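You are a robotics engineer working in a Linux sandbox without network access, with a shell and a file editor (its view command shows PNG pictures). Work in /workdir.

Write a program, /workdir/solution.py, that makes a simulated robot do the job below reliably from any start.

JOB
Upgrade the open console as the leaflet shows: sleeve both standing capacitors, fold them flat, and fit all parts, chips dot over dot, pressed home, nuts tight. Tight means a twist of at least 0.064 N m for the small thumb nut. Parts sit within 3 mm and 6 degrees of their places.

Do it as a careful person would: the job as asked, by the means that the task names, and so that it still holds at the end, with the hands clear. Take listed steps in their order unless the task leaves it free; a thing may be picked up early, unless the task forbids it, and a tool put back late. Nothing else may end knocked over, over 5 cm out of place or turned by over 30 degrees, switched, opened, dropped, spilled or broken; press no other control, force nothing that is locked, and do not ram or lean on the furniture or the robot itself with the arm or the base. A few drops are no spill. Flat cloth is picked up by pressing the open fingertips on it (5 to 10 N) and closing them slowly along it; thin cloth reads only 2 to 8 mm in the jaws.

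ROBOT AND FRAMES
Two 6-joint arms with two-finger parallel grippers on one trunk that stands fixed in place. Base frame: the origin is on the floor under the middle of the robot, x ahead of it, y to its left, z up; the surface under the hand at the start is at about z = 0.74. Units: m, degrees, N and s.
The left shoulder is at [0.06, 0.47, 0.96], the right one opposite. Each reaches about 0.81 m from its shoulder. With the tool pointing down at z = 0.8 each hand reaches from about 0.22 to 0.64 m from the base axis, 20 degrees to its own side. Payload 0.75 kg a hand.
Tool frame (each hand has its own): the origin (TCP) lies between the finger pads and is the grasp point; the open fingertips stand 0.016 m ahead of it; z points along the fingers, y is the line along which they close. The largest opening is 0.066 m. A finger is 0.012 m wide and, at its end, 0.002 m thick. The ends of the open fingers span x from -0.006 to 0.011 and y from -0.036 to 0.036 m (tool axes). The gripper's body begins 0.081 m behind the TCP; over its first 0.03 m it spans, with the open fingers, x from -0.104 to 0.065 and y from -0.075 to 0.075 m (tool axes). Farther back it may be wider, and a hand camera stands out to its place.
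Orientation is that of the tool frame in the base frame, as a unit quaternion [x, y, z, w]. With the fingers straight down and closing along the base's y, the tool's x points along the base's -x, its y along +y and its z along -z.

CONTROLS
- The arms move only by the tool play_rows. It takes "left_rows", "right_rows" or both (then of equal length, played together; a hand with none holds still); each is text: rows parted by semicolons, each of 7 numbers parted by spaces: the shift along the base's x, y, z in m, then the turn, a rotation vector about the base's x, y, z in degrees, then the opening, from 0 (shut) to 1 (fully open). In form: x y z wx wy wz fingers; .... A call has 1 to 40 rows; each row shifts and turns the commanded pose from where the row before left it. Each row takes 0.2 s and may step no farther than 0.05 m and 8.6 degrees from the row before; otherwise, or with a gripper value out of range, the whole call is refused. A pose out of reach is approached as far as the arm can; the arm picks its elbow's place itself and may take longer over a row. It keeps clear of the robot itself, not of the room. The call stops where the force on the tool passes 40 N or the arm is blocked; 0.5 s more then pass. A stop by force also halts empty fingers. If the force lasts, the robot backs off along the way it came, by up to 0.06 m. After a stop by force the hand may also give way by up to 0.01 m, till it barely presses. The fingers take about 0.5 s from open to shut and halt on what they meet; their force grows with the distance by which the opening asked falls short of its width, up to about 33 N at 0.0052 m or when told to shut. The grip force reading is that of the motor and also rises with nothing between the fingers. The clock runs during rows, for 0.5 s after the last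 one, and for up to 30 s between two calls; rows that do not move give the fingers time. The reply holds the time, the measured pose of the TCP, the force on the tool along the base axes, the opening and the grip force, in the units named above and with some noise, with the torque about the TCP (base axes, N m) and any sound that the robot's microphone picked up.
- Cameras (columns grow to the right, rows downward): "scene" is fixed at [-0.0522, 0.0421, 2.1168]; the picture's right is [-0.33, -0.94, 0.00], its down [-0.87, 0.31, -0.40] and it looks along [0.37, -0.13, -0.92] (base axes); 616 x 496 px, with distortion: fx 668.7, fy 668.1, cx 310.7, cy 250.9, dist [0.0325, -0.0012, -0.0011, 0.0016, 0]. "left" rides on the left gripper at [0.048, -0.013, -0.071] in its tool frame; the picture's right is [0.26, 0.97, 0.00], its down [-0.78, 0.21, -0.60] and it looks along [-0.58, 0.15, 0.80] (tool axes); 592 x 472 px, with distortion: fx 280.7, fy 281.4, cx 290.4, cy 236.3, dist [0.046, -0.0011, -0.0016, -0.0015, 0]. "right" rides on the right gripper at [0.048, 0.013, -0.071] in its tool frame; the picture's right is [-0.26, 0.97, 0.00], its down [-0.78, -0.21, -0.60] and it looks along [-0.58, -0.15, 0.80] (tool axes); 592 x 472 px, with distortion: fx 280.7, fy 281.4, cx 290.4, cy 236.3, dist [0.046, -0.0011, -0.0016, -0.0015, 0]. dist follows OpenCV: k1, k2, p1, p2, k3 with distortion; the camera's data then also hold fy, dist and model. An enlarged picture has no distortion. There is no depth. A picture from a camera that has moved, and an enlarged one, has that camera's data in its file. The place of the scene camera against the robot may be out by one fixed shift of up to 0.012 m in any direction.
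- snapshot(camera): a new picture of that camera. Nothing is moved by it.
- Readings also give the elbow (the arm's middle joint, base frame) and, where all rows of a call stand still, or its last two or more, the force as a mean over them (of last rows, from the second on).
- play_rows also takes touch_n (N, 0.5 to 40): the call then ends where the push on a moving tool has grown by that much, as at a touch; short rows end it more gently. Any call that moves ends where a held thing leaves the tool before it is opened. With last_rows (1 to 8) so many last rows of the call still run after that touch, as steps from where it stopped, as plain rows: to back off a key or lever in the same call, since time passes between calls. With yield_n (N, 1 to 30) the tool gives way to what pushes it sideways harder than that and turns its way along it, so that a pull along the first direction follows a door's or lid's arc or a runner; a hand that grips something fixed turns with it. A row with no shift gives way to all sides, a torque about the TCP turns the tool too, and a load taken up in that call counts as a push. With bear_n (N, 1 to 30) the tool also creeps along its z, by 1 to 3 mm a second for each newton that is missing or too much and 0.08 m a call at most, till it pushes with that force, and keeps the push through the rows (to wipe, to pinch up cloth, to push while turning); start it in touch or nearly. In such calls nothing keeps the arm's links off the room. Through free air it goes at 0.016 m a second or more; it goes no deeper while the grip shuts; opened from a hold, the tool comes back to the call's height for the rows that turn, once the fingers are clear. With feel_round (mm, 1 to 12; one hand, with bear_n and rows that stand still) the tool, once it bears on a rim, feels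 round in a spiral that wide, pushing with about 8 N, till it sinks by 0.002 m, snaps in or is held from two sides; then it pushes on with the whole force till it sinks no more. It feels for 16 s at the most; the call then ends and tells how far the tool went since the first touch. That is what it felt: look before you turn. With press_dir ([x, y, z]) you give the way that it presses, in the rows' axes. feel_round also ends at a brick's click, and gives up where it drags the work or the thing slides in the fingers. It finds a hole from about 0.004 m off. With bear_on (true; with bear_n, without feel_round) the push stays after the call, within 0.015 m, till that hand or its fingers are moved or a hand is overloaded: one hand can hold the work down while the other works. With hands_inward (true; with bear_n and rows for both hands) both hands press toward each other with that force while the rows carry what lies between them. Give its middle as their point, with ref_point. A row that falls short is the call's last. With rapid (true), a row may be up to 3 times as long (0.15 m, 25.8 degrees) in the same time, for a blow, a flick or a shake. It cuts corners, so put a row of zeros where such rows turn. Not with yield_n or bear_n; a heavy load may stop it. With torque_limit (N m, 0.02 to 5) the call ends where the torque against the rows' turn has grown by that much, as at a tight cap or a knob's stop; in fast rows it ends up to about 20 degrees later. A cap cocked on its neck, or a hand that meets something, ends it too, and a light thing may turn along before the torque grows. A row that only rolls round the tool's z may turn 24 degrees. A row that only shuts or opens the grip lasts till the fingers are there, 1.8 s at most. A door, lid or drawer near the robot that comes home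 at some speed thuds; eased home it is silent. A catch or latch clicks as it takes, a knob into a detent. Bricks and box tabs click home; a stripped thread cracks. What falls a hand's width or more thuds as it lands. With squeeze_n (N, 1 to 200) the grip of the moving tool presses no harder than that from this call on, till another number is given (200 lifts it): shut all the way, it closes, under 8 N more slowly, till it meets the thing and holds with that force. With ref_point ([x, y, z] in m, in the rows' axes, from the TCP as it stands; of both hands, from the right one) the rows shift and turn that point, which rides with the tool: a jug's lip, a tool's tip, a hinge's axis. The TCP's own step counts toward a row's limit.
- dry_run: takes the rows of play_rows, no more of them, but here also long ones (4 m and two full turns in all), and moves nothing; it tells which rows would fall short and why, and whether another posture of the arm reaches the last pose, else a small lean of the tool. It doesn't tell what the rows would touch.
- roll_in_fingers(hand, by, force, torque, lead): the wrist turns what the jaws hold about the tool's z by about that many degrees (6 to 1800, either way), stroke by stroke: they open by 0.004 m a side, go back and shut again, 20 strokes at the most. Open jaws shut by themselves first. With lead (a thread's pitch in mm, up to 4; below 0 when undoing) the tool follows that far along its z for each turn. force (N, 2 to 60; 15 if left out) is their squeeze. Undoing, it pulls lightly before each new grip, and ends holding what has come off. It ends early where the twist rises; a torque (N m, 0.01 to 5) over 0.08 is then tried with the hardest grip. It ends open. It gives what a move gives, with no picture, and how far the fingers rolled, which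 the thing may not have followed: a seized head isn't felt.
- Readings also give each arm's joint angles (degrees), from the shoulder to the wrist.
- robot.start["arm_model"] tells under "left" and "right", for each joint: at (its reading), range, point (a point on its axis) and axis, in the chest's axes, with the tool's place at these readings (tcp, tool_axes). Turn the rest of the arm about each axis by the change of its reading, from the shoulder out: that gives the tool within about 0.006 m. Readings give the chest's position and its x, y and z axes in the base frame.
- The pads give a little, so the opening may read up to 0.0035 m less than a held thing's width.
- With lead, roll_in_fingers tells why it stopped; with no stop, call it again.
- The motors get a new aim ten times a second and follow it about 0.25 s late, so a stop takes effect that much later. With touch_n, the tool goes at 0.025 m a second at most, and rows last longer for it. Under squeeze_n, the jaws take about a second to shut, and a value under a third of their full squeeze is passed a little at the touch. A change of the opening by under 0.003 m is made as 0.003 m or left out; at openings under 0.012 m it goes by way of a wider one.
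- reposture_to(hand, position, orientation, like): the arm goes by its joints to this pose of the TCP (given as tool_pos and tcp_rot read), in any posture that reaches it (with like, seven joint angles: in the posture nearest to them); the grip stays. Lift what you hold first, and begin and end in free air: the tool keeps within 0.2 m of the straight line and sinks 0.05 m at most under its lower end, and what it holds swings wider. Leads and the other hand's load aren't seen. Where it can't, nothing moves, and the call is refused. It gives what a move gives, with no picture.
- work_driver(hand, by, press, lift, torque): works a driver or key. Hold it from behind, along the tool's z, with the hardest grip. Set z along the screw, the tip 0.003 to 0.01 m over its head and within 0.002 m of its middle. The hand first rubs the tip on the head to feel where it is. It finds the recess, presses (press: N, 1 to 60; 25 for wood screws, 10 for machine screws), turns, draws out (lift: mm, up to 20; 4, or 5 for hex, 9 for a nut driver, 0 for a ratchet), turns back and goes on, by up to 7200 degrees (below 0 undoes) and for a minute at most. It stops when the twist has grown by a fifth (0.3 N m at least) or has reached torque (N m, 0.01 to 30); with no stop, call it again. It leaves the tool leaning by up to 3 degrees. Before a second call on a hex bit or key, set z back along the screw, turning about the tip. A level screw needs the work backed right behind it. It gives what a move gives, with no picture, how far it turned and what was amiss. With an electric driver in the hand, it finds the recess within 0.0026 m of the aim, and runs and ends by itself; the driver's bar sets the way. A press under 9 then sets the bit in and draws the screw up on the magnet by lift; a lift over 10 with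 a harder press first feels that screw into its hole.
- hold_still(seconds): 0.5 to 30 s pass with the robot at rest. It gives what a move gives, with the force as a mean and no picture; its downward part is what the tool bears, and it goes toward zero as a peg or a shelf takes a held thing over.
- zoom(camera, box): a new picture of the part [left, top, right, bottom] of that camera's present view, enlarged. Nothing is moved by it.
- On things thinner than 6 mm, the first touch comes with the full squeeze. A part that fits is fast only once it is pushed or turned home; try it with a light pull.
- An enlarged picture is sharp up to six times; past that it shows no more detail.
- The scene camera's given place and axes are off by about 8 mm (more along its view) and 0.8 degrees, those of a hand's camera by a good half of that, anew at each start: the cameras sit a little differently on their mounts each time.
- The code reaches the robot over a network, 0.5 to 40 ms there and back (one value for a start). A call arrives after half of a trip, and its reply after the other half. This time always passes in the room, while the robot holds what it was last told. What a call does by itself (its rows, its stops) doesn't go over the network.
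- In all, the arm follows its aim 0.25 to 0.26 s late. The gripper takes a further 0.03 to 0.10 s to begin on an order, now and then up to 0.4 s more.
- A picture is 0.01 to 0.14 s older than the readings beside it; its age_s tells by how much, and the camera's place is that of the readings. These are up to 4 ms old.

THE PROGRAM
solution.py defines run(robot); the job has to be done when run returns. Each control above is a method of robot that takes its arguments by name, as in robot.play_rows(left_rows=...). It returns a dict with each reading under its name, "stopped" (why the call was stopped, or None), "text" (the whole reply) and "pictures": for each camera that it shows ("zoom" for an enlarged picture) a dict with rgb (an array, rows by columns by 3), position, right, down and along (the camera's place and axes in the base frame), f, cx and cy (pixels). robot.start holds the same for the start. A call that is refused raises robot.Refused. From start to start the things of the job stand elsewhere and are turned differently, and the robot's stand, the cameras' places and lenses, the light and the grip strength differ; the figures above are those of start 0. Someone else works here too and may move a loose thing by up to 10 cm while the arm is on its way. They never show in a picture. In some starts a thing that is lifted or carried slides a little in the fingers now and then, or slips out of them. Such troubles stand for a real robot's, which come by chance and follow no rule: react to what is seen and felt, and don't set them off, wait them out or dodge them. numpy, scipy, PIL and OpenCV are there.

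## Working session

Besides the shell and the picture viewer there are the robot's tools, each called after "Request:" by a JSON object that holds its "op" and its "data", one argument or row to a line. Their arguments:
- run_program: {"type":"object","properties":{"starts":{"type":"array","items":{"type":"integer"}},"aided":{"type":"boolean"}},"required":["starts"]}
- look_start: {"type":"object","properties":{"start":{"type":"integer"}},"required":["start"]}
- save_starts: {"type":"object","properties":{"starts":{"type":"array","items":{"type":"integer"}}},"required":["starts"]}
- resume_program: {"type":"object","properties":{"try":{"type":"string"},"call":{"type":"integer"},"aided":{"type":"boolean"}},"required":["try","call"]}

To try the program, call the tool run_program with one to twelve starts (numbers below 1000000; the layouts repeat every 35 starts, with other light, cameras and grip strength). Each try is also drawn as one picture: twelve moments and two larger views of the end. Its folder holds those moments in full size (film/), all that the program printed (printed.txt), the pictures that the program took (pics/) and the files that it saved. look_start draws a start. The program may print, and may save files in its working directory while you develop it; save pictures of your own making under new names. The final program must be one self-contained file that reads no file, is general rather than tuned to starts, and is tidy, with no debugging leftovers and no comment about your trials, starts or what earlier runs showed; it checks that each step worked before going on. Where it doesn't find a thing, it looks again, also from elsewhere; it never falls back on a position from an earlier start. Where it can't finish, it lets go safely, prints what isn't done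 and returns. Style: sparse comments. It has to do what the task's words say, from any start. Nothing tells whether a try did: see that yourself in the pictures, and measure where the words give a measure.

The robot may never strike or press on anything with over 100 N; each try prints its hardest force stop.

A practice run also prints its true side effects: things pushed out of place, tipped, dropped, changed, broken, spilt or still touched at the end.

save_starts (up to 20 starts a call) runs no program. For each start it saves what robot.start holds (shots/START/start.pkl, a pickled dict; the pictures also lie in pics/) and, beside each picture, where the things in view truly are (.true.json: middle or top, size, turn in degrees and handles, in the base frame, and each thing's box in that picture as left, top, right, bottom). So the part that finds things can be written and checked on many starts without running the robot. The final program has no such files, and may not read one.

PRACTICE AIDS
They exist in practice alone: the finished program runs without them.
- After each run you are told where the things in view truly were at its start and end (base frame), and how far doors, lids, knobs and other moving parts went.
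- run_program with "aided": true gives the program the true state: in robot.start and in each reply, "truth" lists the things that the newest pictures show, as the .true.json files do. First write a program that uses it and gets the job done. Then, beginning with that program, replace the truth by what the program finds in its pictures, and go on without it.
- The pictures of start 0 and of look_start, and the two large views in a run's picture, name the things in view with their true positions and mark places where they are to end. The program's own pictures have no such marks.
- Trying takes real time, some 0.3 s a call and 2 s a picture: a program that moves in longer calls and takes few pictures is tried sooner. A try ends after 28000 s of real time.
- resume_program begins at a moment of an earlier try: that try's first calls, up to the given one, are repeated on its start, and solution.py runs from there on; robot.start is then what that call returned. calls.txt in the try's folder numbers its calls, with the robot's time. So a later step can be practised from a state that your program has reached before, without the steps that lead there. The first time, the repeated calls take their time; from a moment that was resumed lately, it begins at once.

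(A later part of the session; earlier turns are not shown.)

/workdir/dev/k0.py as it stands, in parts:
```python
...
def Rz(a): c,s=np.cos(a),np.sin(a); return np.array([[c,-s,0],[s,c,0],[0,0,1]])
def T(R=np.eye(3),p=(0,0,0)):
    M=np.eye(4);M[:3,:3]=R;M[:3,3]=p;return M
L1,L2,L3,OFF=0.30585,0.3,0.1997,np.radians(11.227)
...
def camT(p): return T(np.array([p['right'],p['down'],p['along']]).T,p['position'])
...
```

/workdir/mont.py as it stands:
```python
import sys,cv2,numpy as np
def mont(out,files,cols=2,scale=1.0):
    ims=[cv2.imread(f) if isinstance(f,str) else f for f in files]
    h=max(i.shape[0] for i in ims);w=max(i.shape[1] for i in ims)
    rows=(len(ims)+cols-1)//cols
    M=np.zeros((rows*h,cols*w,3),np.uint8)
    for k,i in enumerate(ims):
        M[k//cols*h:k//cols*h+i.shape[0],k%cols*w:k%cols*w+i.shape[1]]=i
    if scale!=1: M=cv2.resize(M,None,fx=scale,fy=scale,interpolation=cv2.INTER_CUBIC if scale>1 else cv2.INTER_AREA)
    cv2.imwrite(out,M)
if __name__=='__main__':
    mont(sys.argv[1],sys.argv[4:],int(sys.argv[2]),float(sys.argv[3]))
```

```bash
cd /workdir; cat > dev/show.py <<'E'
import sys,pickle,cv2,numpy as np
sys.path.insert(0,'/workdir')
from mont import mont
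def load(run): return pickle.load(open(f'/workdir/runs/{run}/rec.pkl','rb'))
def bgr(it,label=None):
    im=np.ascontiguousarray(it['pic']['rgb'][...,::-1]).copy()
    if label is not None: cv2.putText(im,str(label),(4,16),0,0.55,(0,255,255),2)
    return im
E
python3 - <<'E'
import sys; sys.path.insert(0,'dev')
from show import *
for run in ('004_start8','004_start15','004_start5'):
    R=load(run); print([(i,r['tag'][:9]) for i,r in enumerate(R)])
R=load('004_start8')
mont('tmp/a.png',[bgr(R[i],i) for i in (6,7,8,9,14,15,16,17,33)],3)
mont('tmp/b.png',[bgr(R[i],i) for i in range(18,33)],4,0.85)
E
```

```text
[(0, 'board'), (1, 'board'), (2, 'board'), (3, 'board'), (4, 'board'), (5, 'board'), (6, 'boardfull'), (7, 'boardzoom'), (8, 'boardfull'), (9, 'boardzoom'), (10, 'boardfull'), (11, 'boardzoom'), (12, 'boardfull'), (13, 'boardzoom'), (14, 'boardfull'), (15, 'boardzoom'), (16, 'boardfull'), (17, 'boardzoom'), (18, 'heat sink'), (19, 'heat sink'), (20, 'heat sink'), (21, 'modulator'), (22, 'modulator'), (23, 'modulator'), (24, 'fingers'), (25, 'fingers'), (26, 'fingers'), (27, 'fingers'), (28, 'boardfull'), (29, 'boardzoom'), (30, 'boardfull'), (31, 'boardzoom'), (32, 'boardfull'), (33, 'boardzoom'), (34, 'boardfull'), (35, 'boardzoom'), (36, 'boardfull'), (37, 'boardzoom'), (38, 'boardfull'), (39, 'boardzoom'), (40, 'graphics '), (41, 'graphics '), (42, 'graphics '), (43, 'cartridge'), (44, 'cartridge'), (45, 'cartridge'), (46, 'upgrade c'), (47, 'upgrade c'), (48, 'upgrade c'), (49, 'jack bloc'), (50, 'jack bloc'), (51, 'jack bloc'), (52, 'fingers'), (53, 'fingers'), (54, 'fingers'), (55, 'fingers')]
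[(0, 'board'), (1, 'board'), (2, 'board'), (3, 'board'), (4, 'board'), (5, 'board'), (6, 'boardfull'), (7, 'boardzoom'), (8, 'boardfull'), (9, 'boardzoom'), (10, 'boardfull'), (11, 'boardzoom'), (12, 'boardfull'), (13, 'boardzoom'), (14, 'boardfull'), (15, 'boardzoom'), (16, 'boardfull'), (17, 'boardzoom'), (18, 'heat sink'), (19, 'heat sink'), (20, 'heat sink'), (21, 'static me'), (22, 'static me'), (23, 'static me'), (24, 'modulator'), (25, 'modulator'), (26, 'modulator'), (27, 'fingers'), (28, 'fingers'), (29, 'fingers'), (30, 'fingers'), (31, 'boardfull'), (32, 'boardzoom'), (33, 'boardfull'), (34, 'boardzoom'), (35, 'boardfull'), (36, 'boardzoom'), (37, 'boardfull'), (38, 'boardzoom'), (39, 'boardfull'), (40, 'boardzoom'), (41, 'boardfull'), (42, 'boardzoom'), (43, 'cartridge'), (44, 'cartridge'), (45, 'cartridge'), (46, 'upgrade c'), (47, 'upgrade c'), (48, 'upgrade c'), (49, 'jack bloc'), (50, 'jack bloc'), (51, 'jack bloc'), (52, 'fingers'), (53, 'fingers'), (54, 'fingers'), (55, 'fingers')]
[(0, 'board'), (1, 'board'), (2, 'board'), (3, 'board'), (4, 'board'), (5, 'board'), (6, 'boardfull'), (7, 'boardzoom'), (8, 'boardfull'), (9, 'boardzoom'), (10, 'boardfull'), (11, 'boardzoom'), (12, 'boardfull'), (13, 'boardzoom'), (14, 'boardfull'), (15, 'boardzoom'), (16, 'boardfull'), (17, 'boardzoom'), (18, 'heat sink'), (19, 'heat sink'), (20, 'heat sink'), (21, 'modulator'), (22, 'modulator'), (23, 'modulator'), (24, 'fingers'), (25, 'fingers'), (26, 'fingers'), (27, 'fingers'), (28, 'boardfull'), (29, 'boardzoom'), (30, 'boardfull'), (31, 'boardzoom'), (32, 'boardfull'), (33, 'boardzoom'), (34, 'boardfull'), (35, 'boardzoom'), (36, 'boardfull'), (37, 'boardzoom'), (38, 'boardfull'), (39, 'boardzoom'), (40, 'cartridge'), (41, 'cartridge'), (42, 'cartridge'), (43, 'upgrade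 c'), (44, 'upgrade c'), (45, 'upgrade c'), (46, 'fingers'), (47, 'fingers'), (48, 'fingers'), (49, 'fingers')]
```

View /workdir/tmp/a.png

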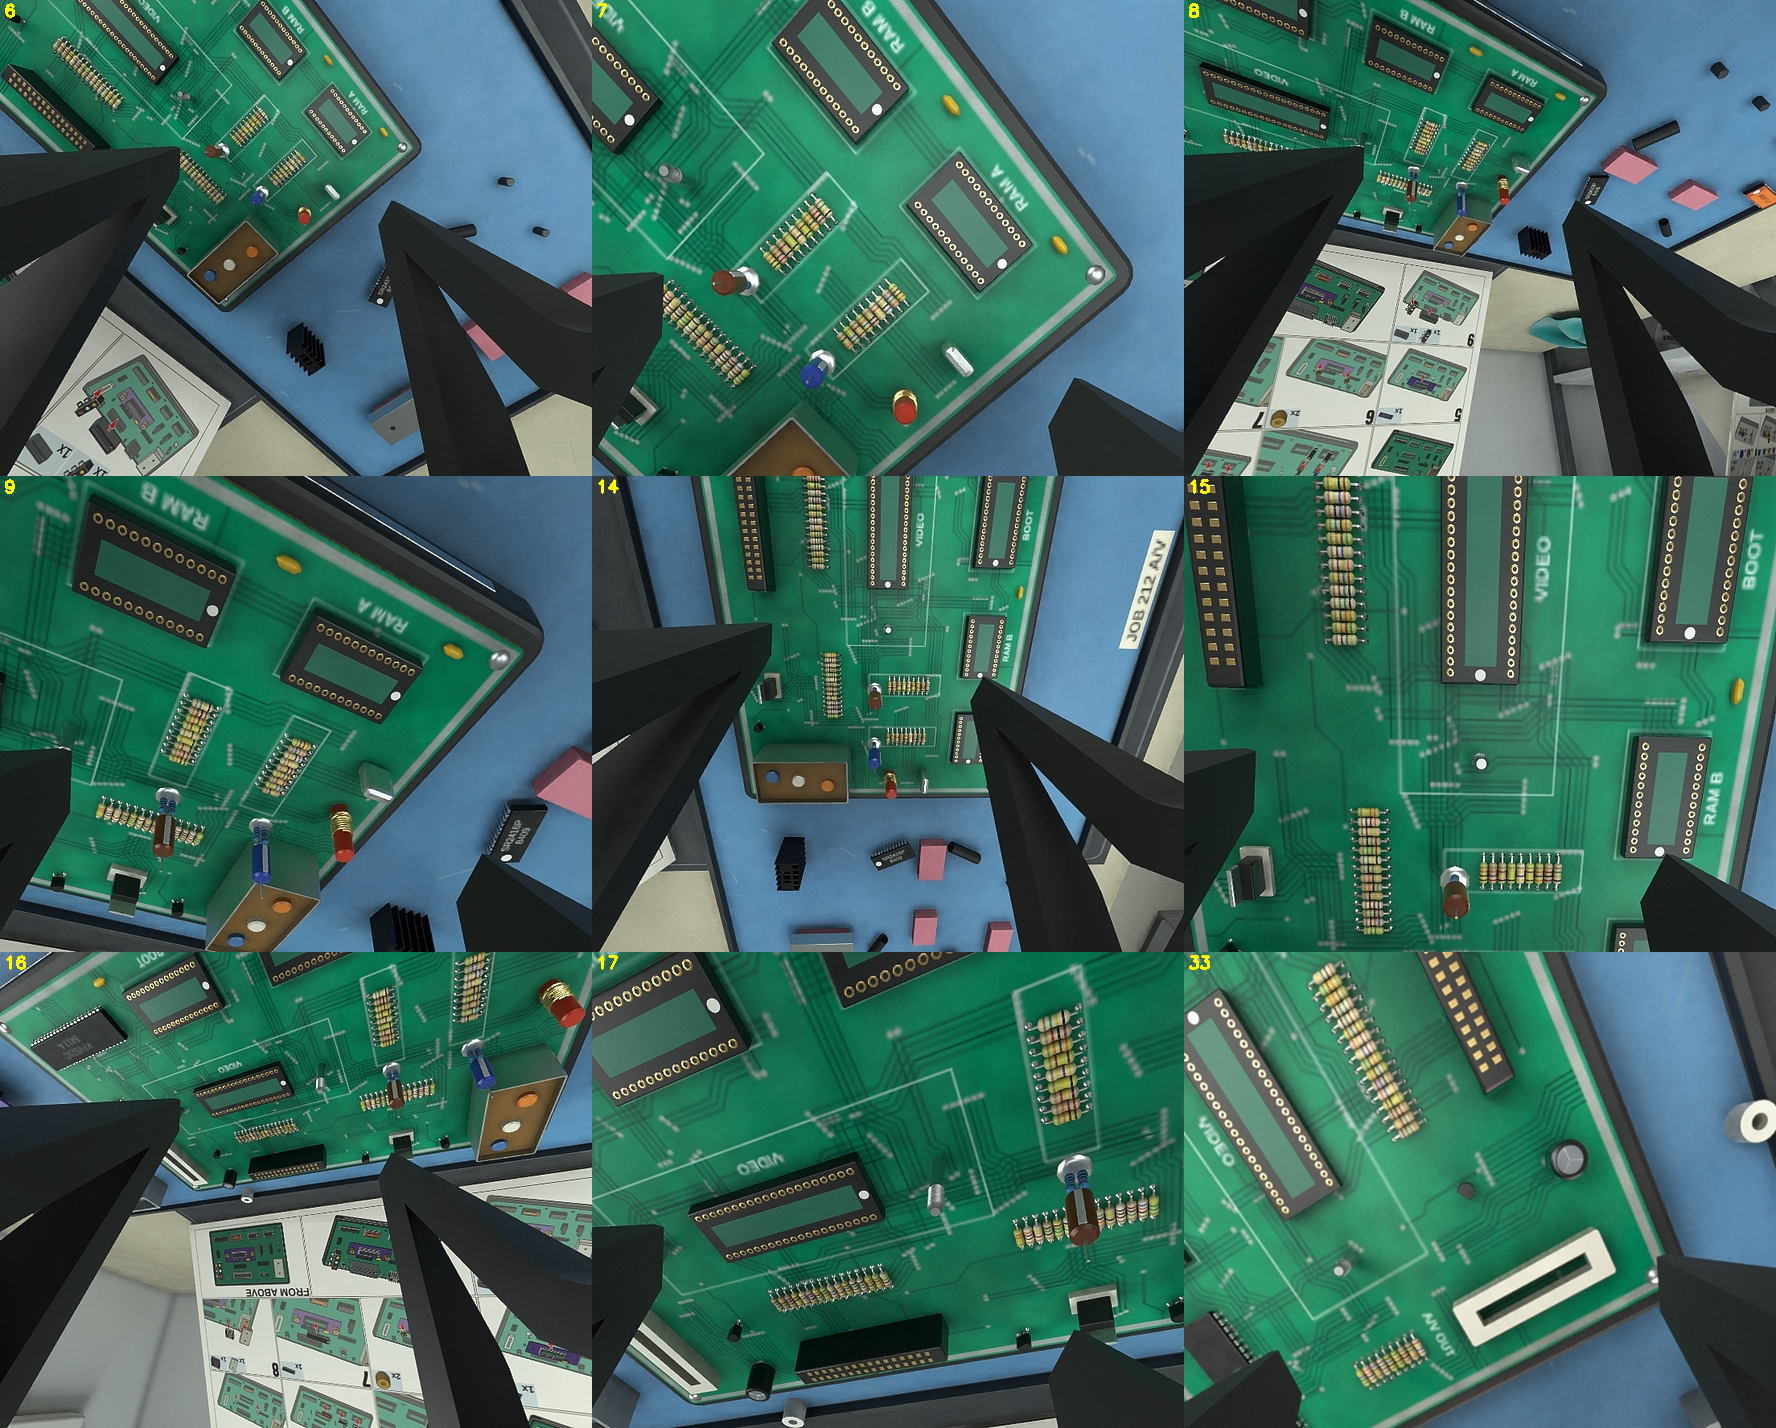

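View /workdir/tmp/b.png

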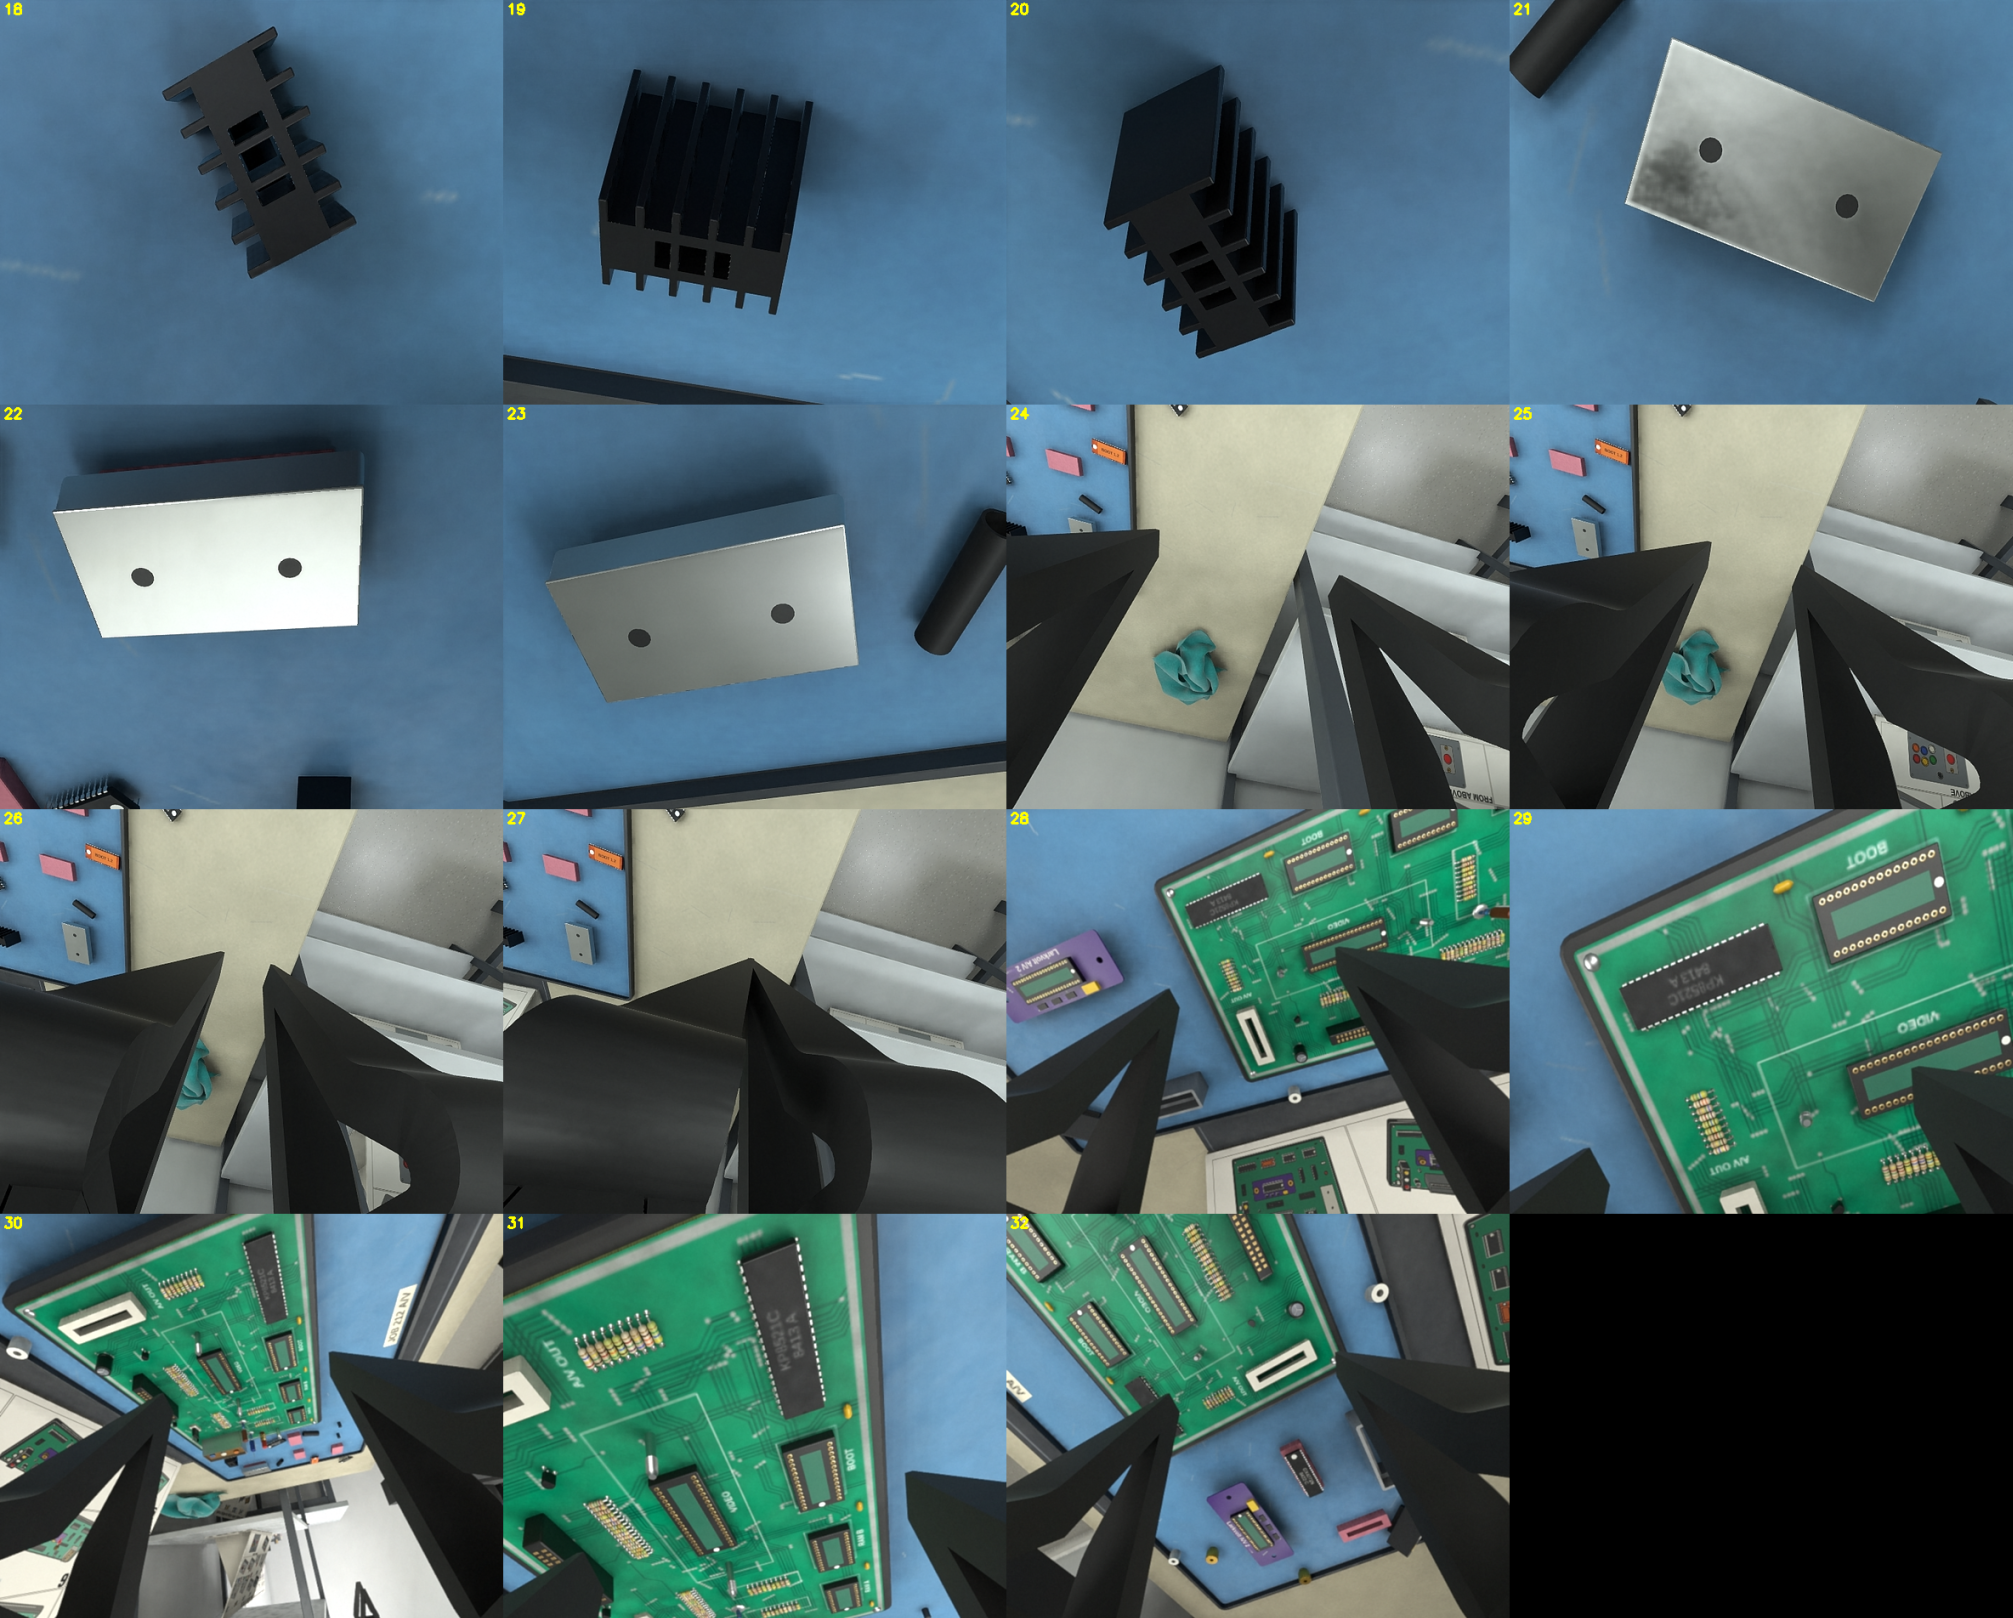

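```bash
cd /workdir; python3 - <<'E'
import sys; sys.path.insert(0,'dev')
from show import *
R=load('004_start8');S=load('004_start15')
mont('tmp/a.png',[bgr(R[i],i) for i in range(40,52)]+[bgr(S[i],i) for i in (21,22,23,47,48,49,50,51)],4,0.8)
E
```

```text
(no output)
```

View /workdir/tmp/a.png

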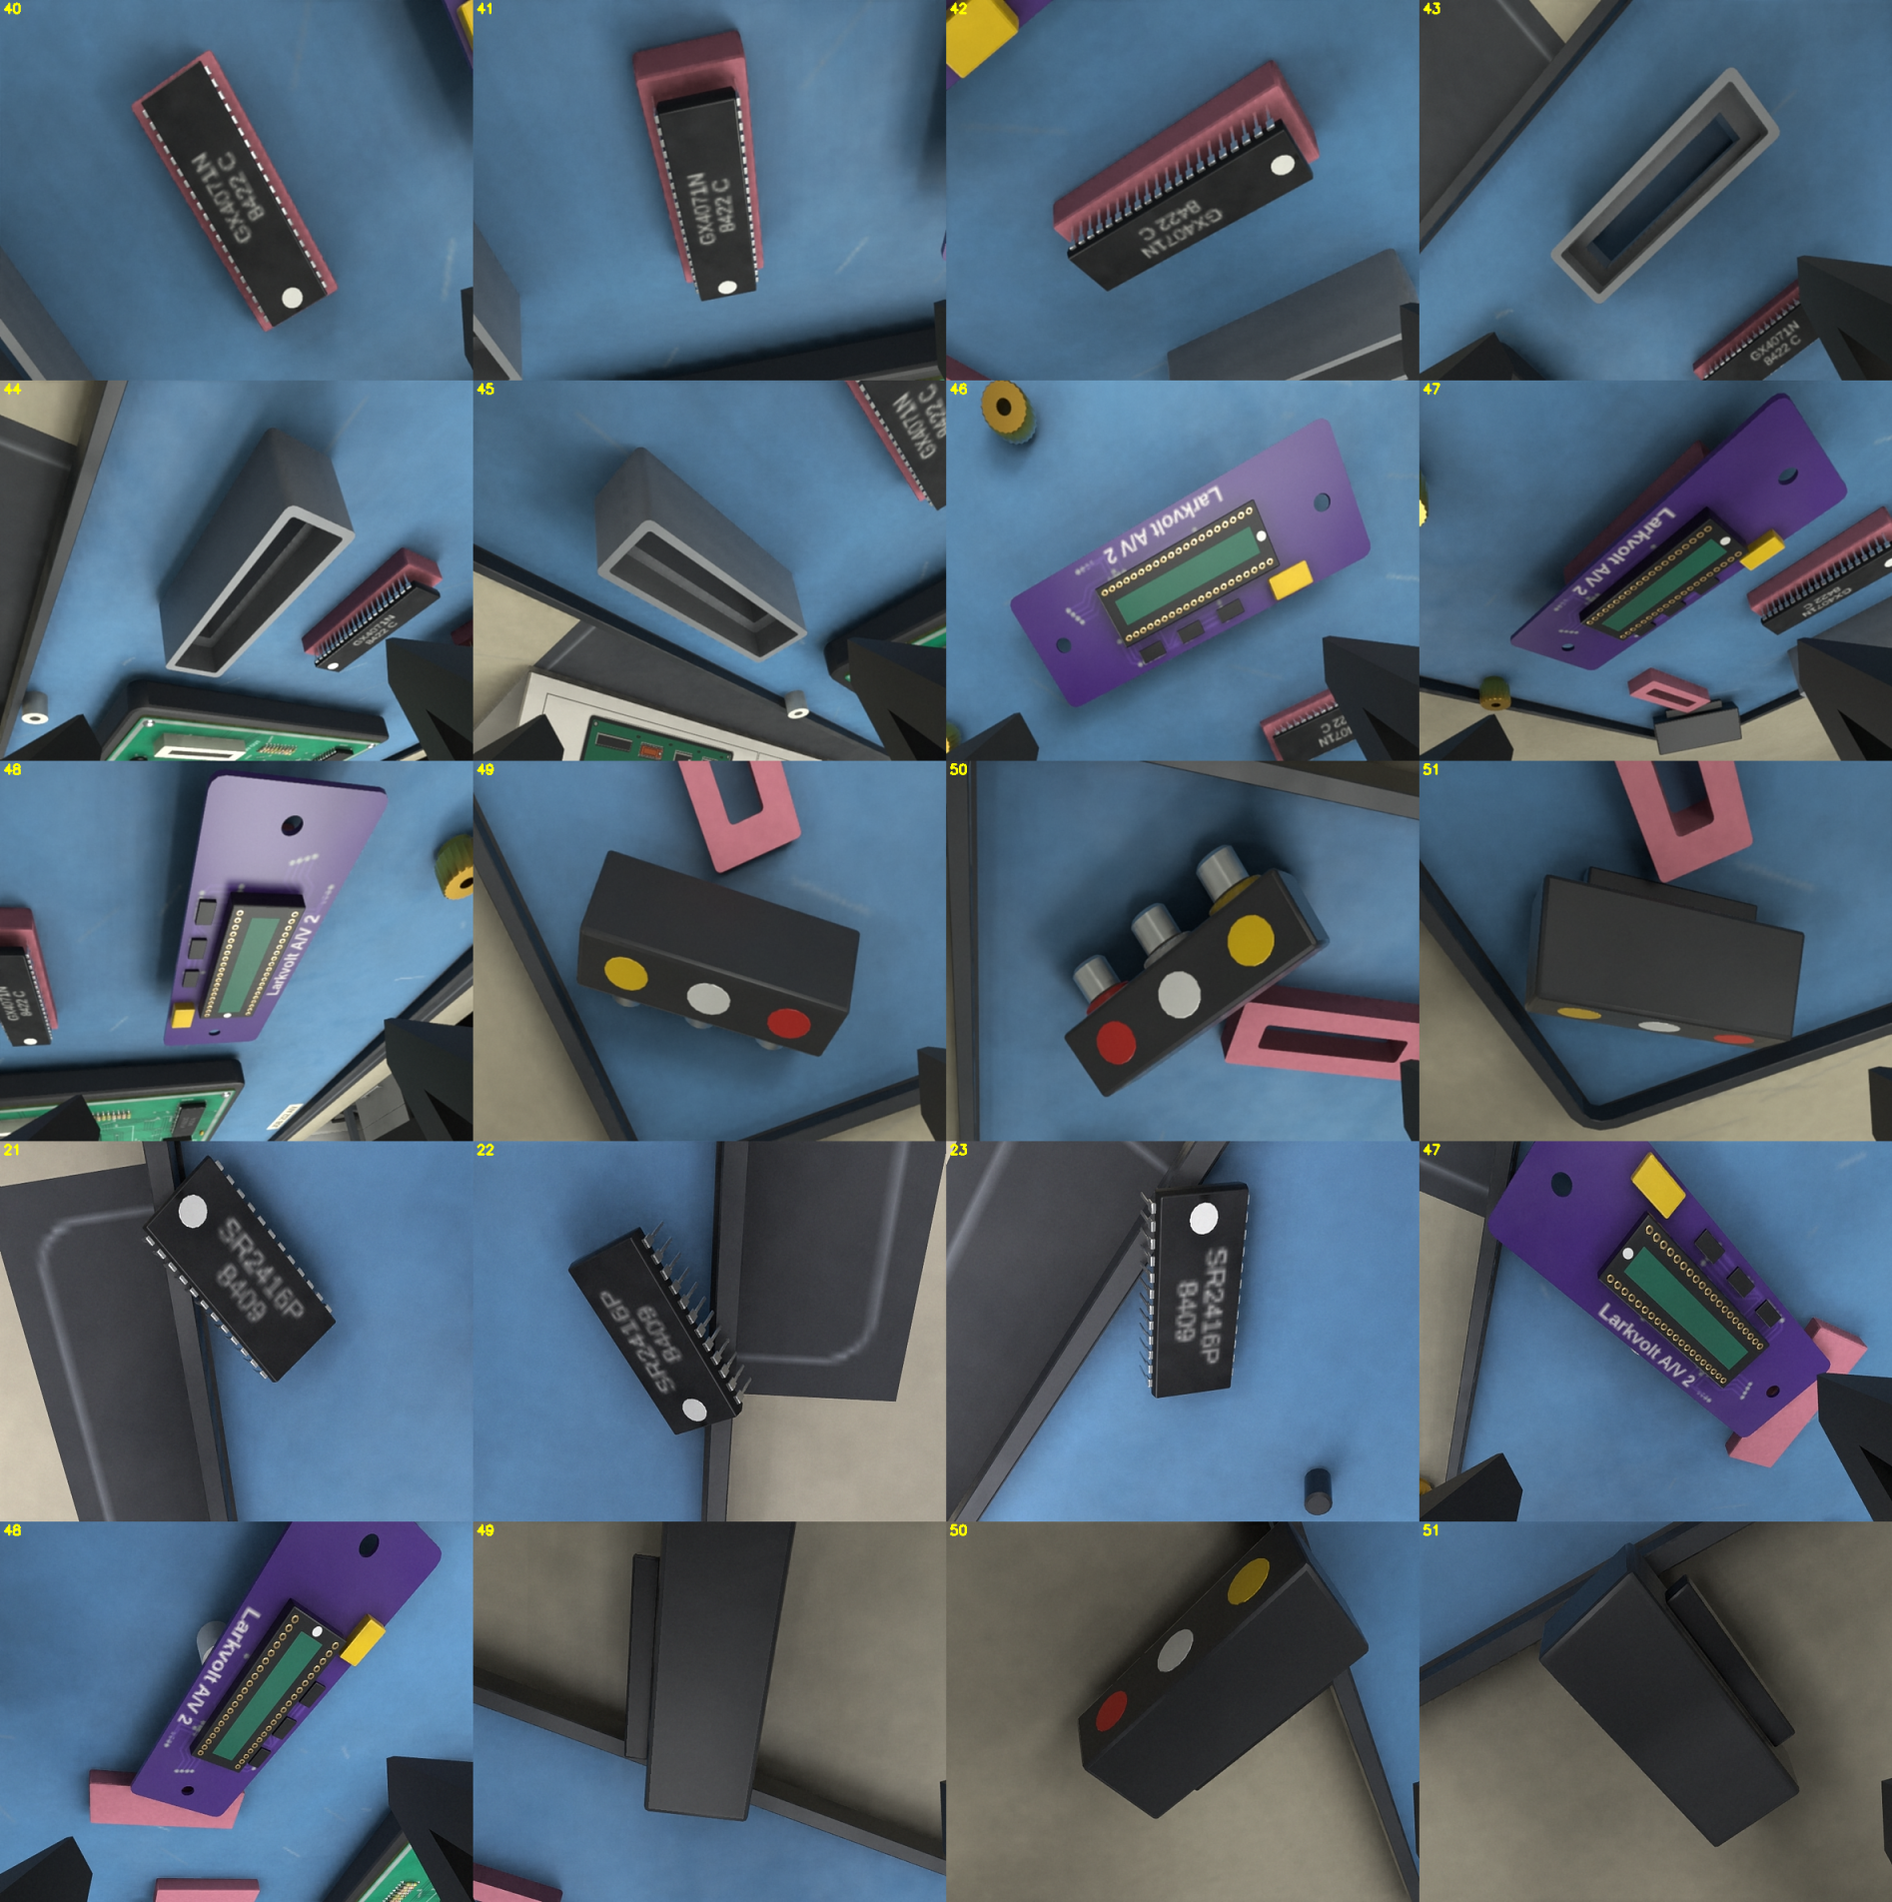

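```bash
cd /workdir
cat > dev/sfm.py <<'E'
import sys; sys.path.insert(0,'/workdir/dev')
from show import *; from k0 import *
def boardT(it_truth):
    t=[t for t in it_truth if t['name']=='open console'][0]
    return T(Rz(np.radians(t['yaw'])),[t['centre'][0],t['centre'][1],0.745])
def ortho(img,C,f,cx,cy,z,res=0.0002,ext=(-.14,.14,-.095,.095)):
    xs=np.arange(ext[0],ext[1],res);ys=np.arange(ext[3],ext[2],-res)
    X,Y=np.meshgrid(xs,ys);P=np.stack([X,Y,np.full_like(X,z)],-1)
    c=(P-C[:3,3])@C[:3,:3]
    u=(c[...,0]/c[...,2]*f+cx).astype('f4');v=(c[...,1]/c[...,2]*f+cy).astype('f4')
    u[c[...,2]<0]=-10
    return cv2.remap(img,u,v,cv2.INTER_LINEAR)
E
python3 - <<'E'
import sys; sys.path.insert(0,'dev')
from sfm import *
R=load('004_start15')
B=boardT(R[0]['truth'])
acc=None
for it in R[:6]:
    p=it['pic'];o=ortho(bgr(it),np.linalg.inv(B)@camT(p),p['f'],p['cx'],p['cy'],0.018,res=0.00018,ext=(-.16,.16,-.115,.115))
    m=cv2.erode((o.sum(2)>0).astype('u1'),np.ones((5,5)))>0
    if acc is None: acc=o*0
    acc[m]=o[m]
cv2.imwrite('tmp/ortho15.png',acc)
for x in range(-160,160,10):
    u=int((x+160)/.18);cv2.line(acc,(u,0),(u,10),(0,255,255));cv2.putText(acc,str(x),(u-12,24),0,.4,(0,255,255))
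for y in range(-110,115,10):
    v=int((115-y)/.18);cv2.line(acc,(0,v),(10,v),(0,255,255));cv2.putText(acc,str(y),(12,v+4),0,.4,(0,255,255))
cv2.imwrite('tmp/a.png',acc)
E
```

```text
(no output)
```

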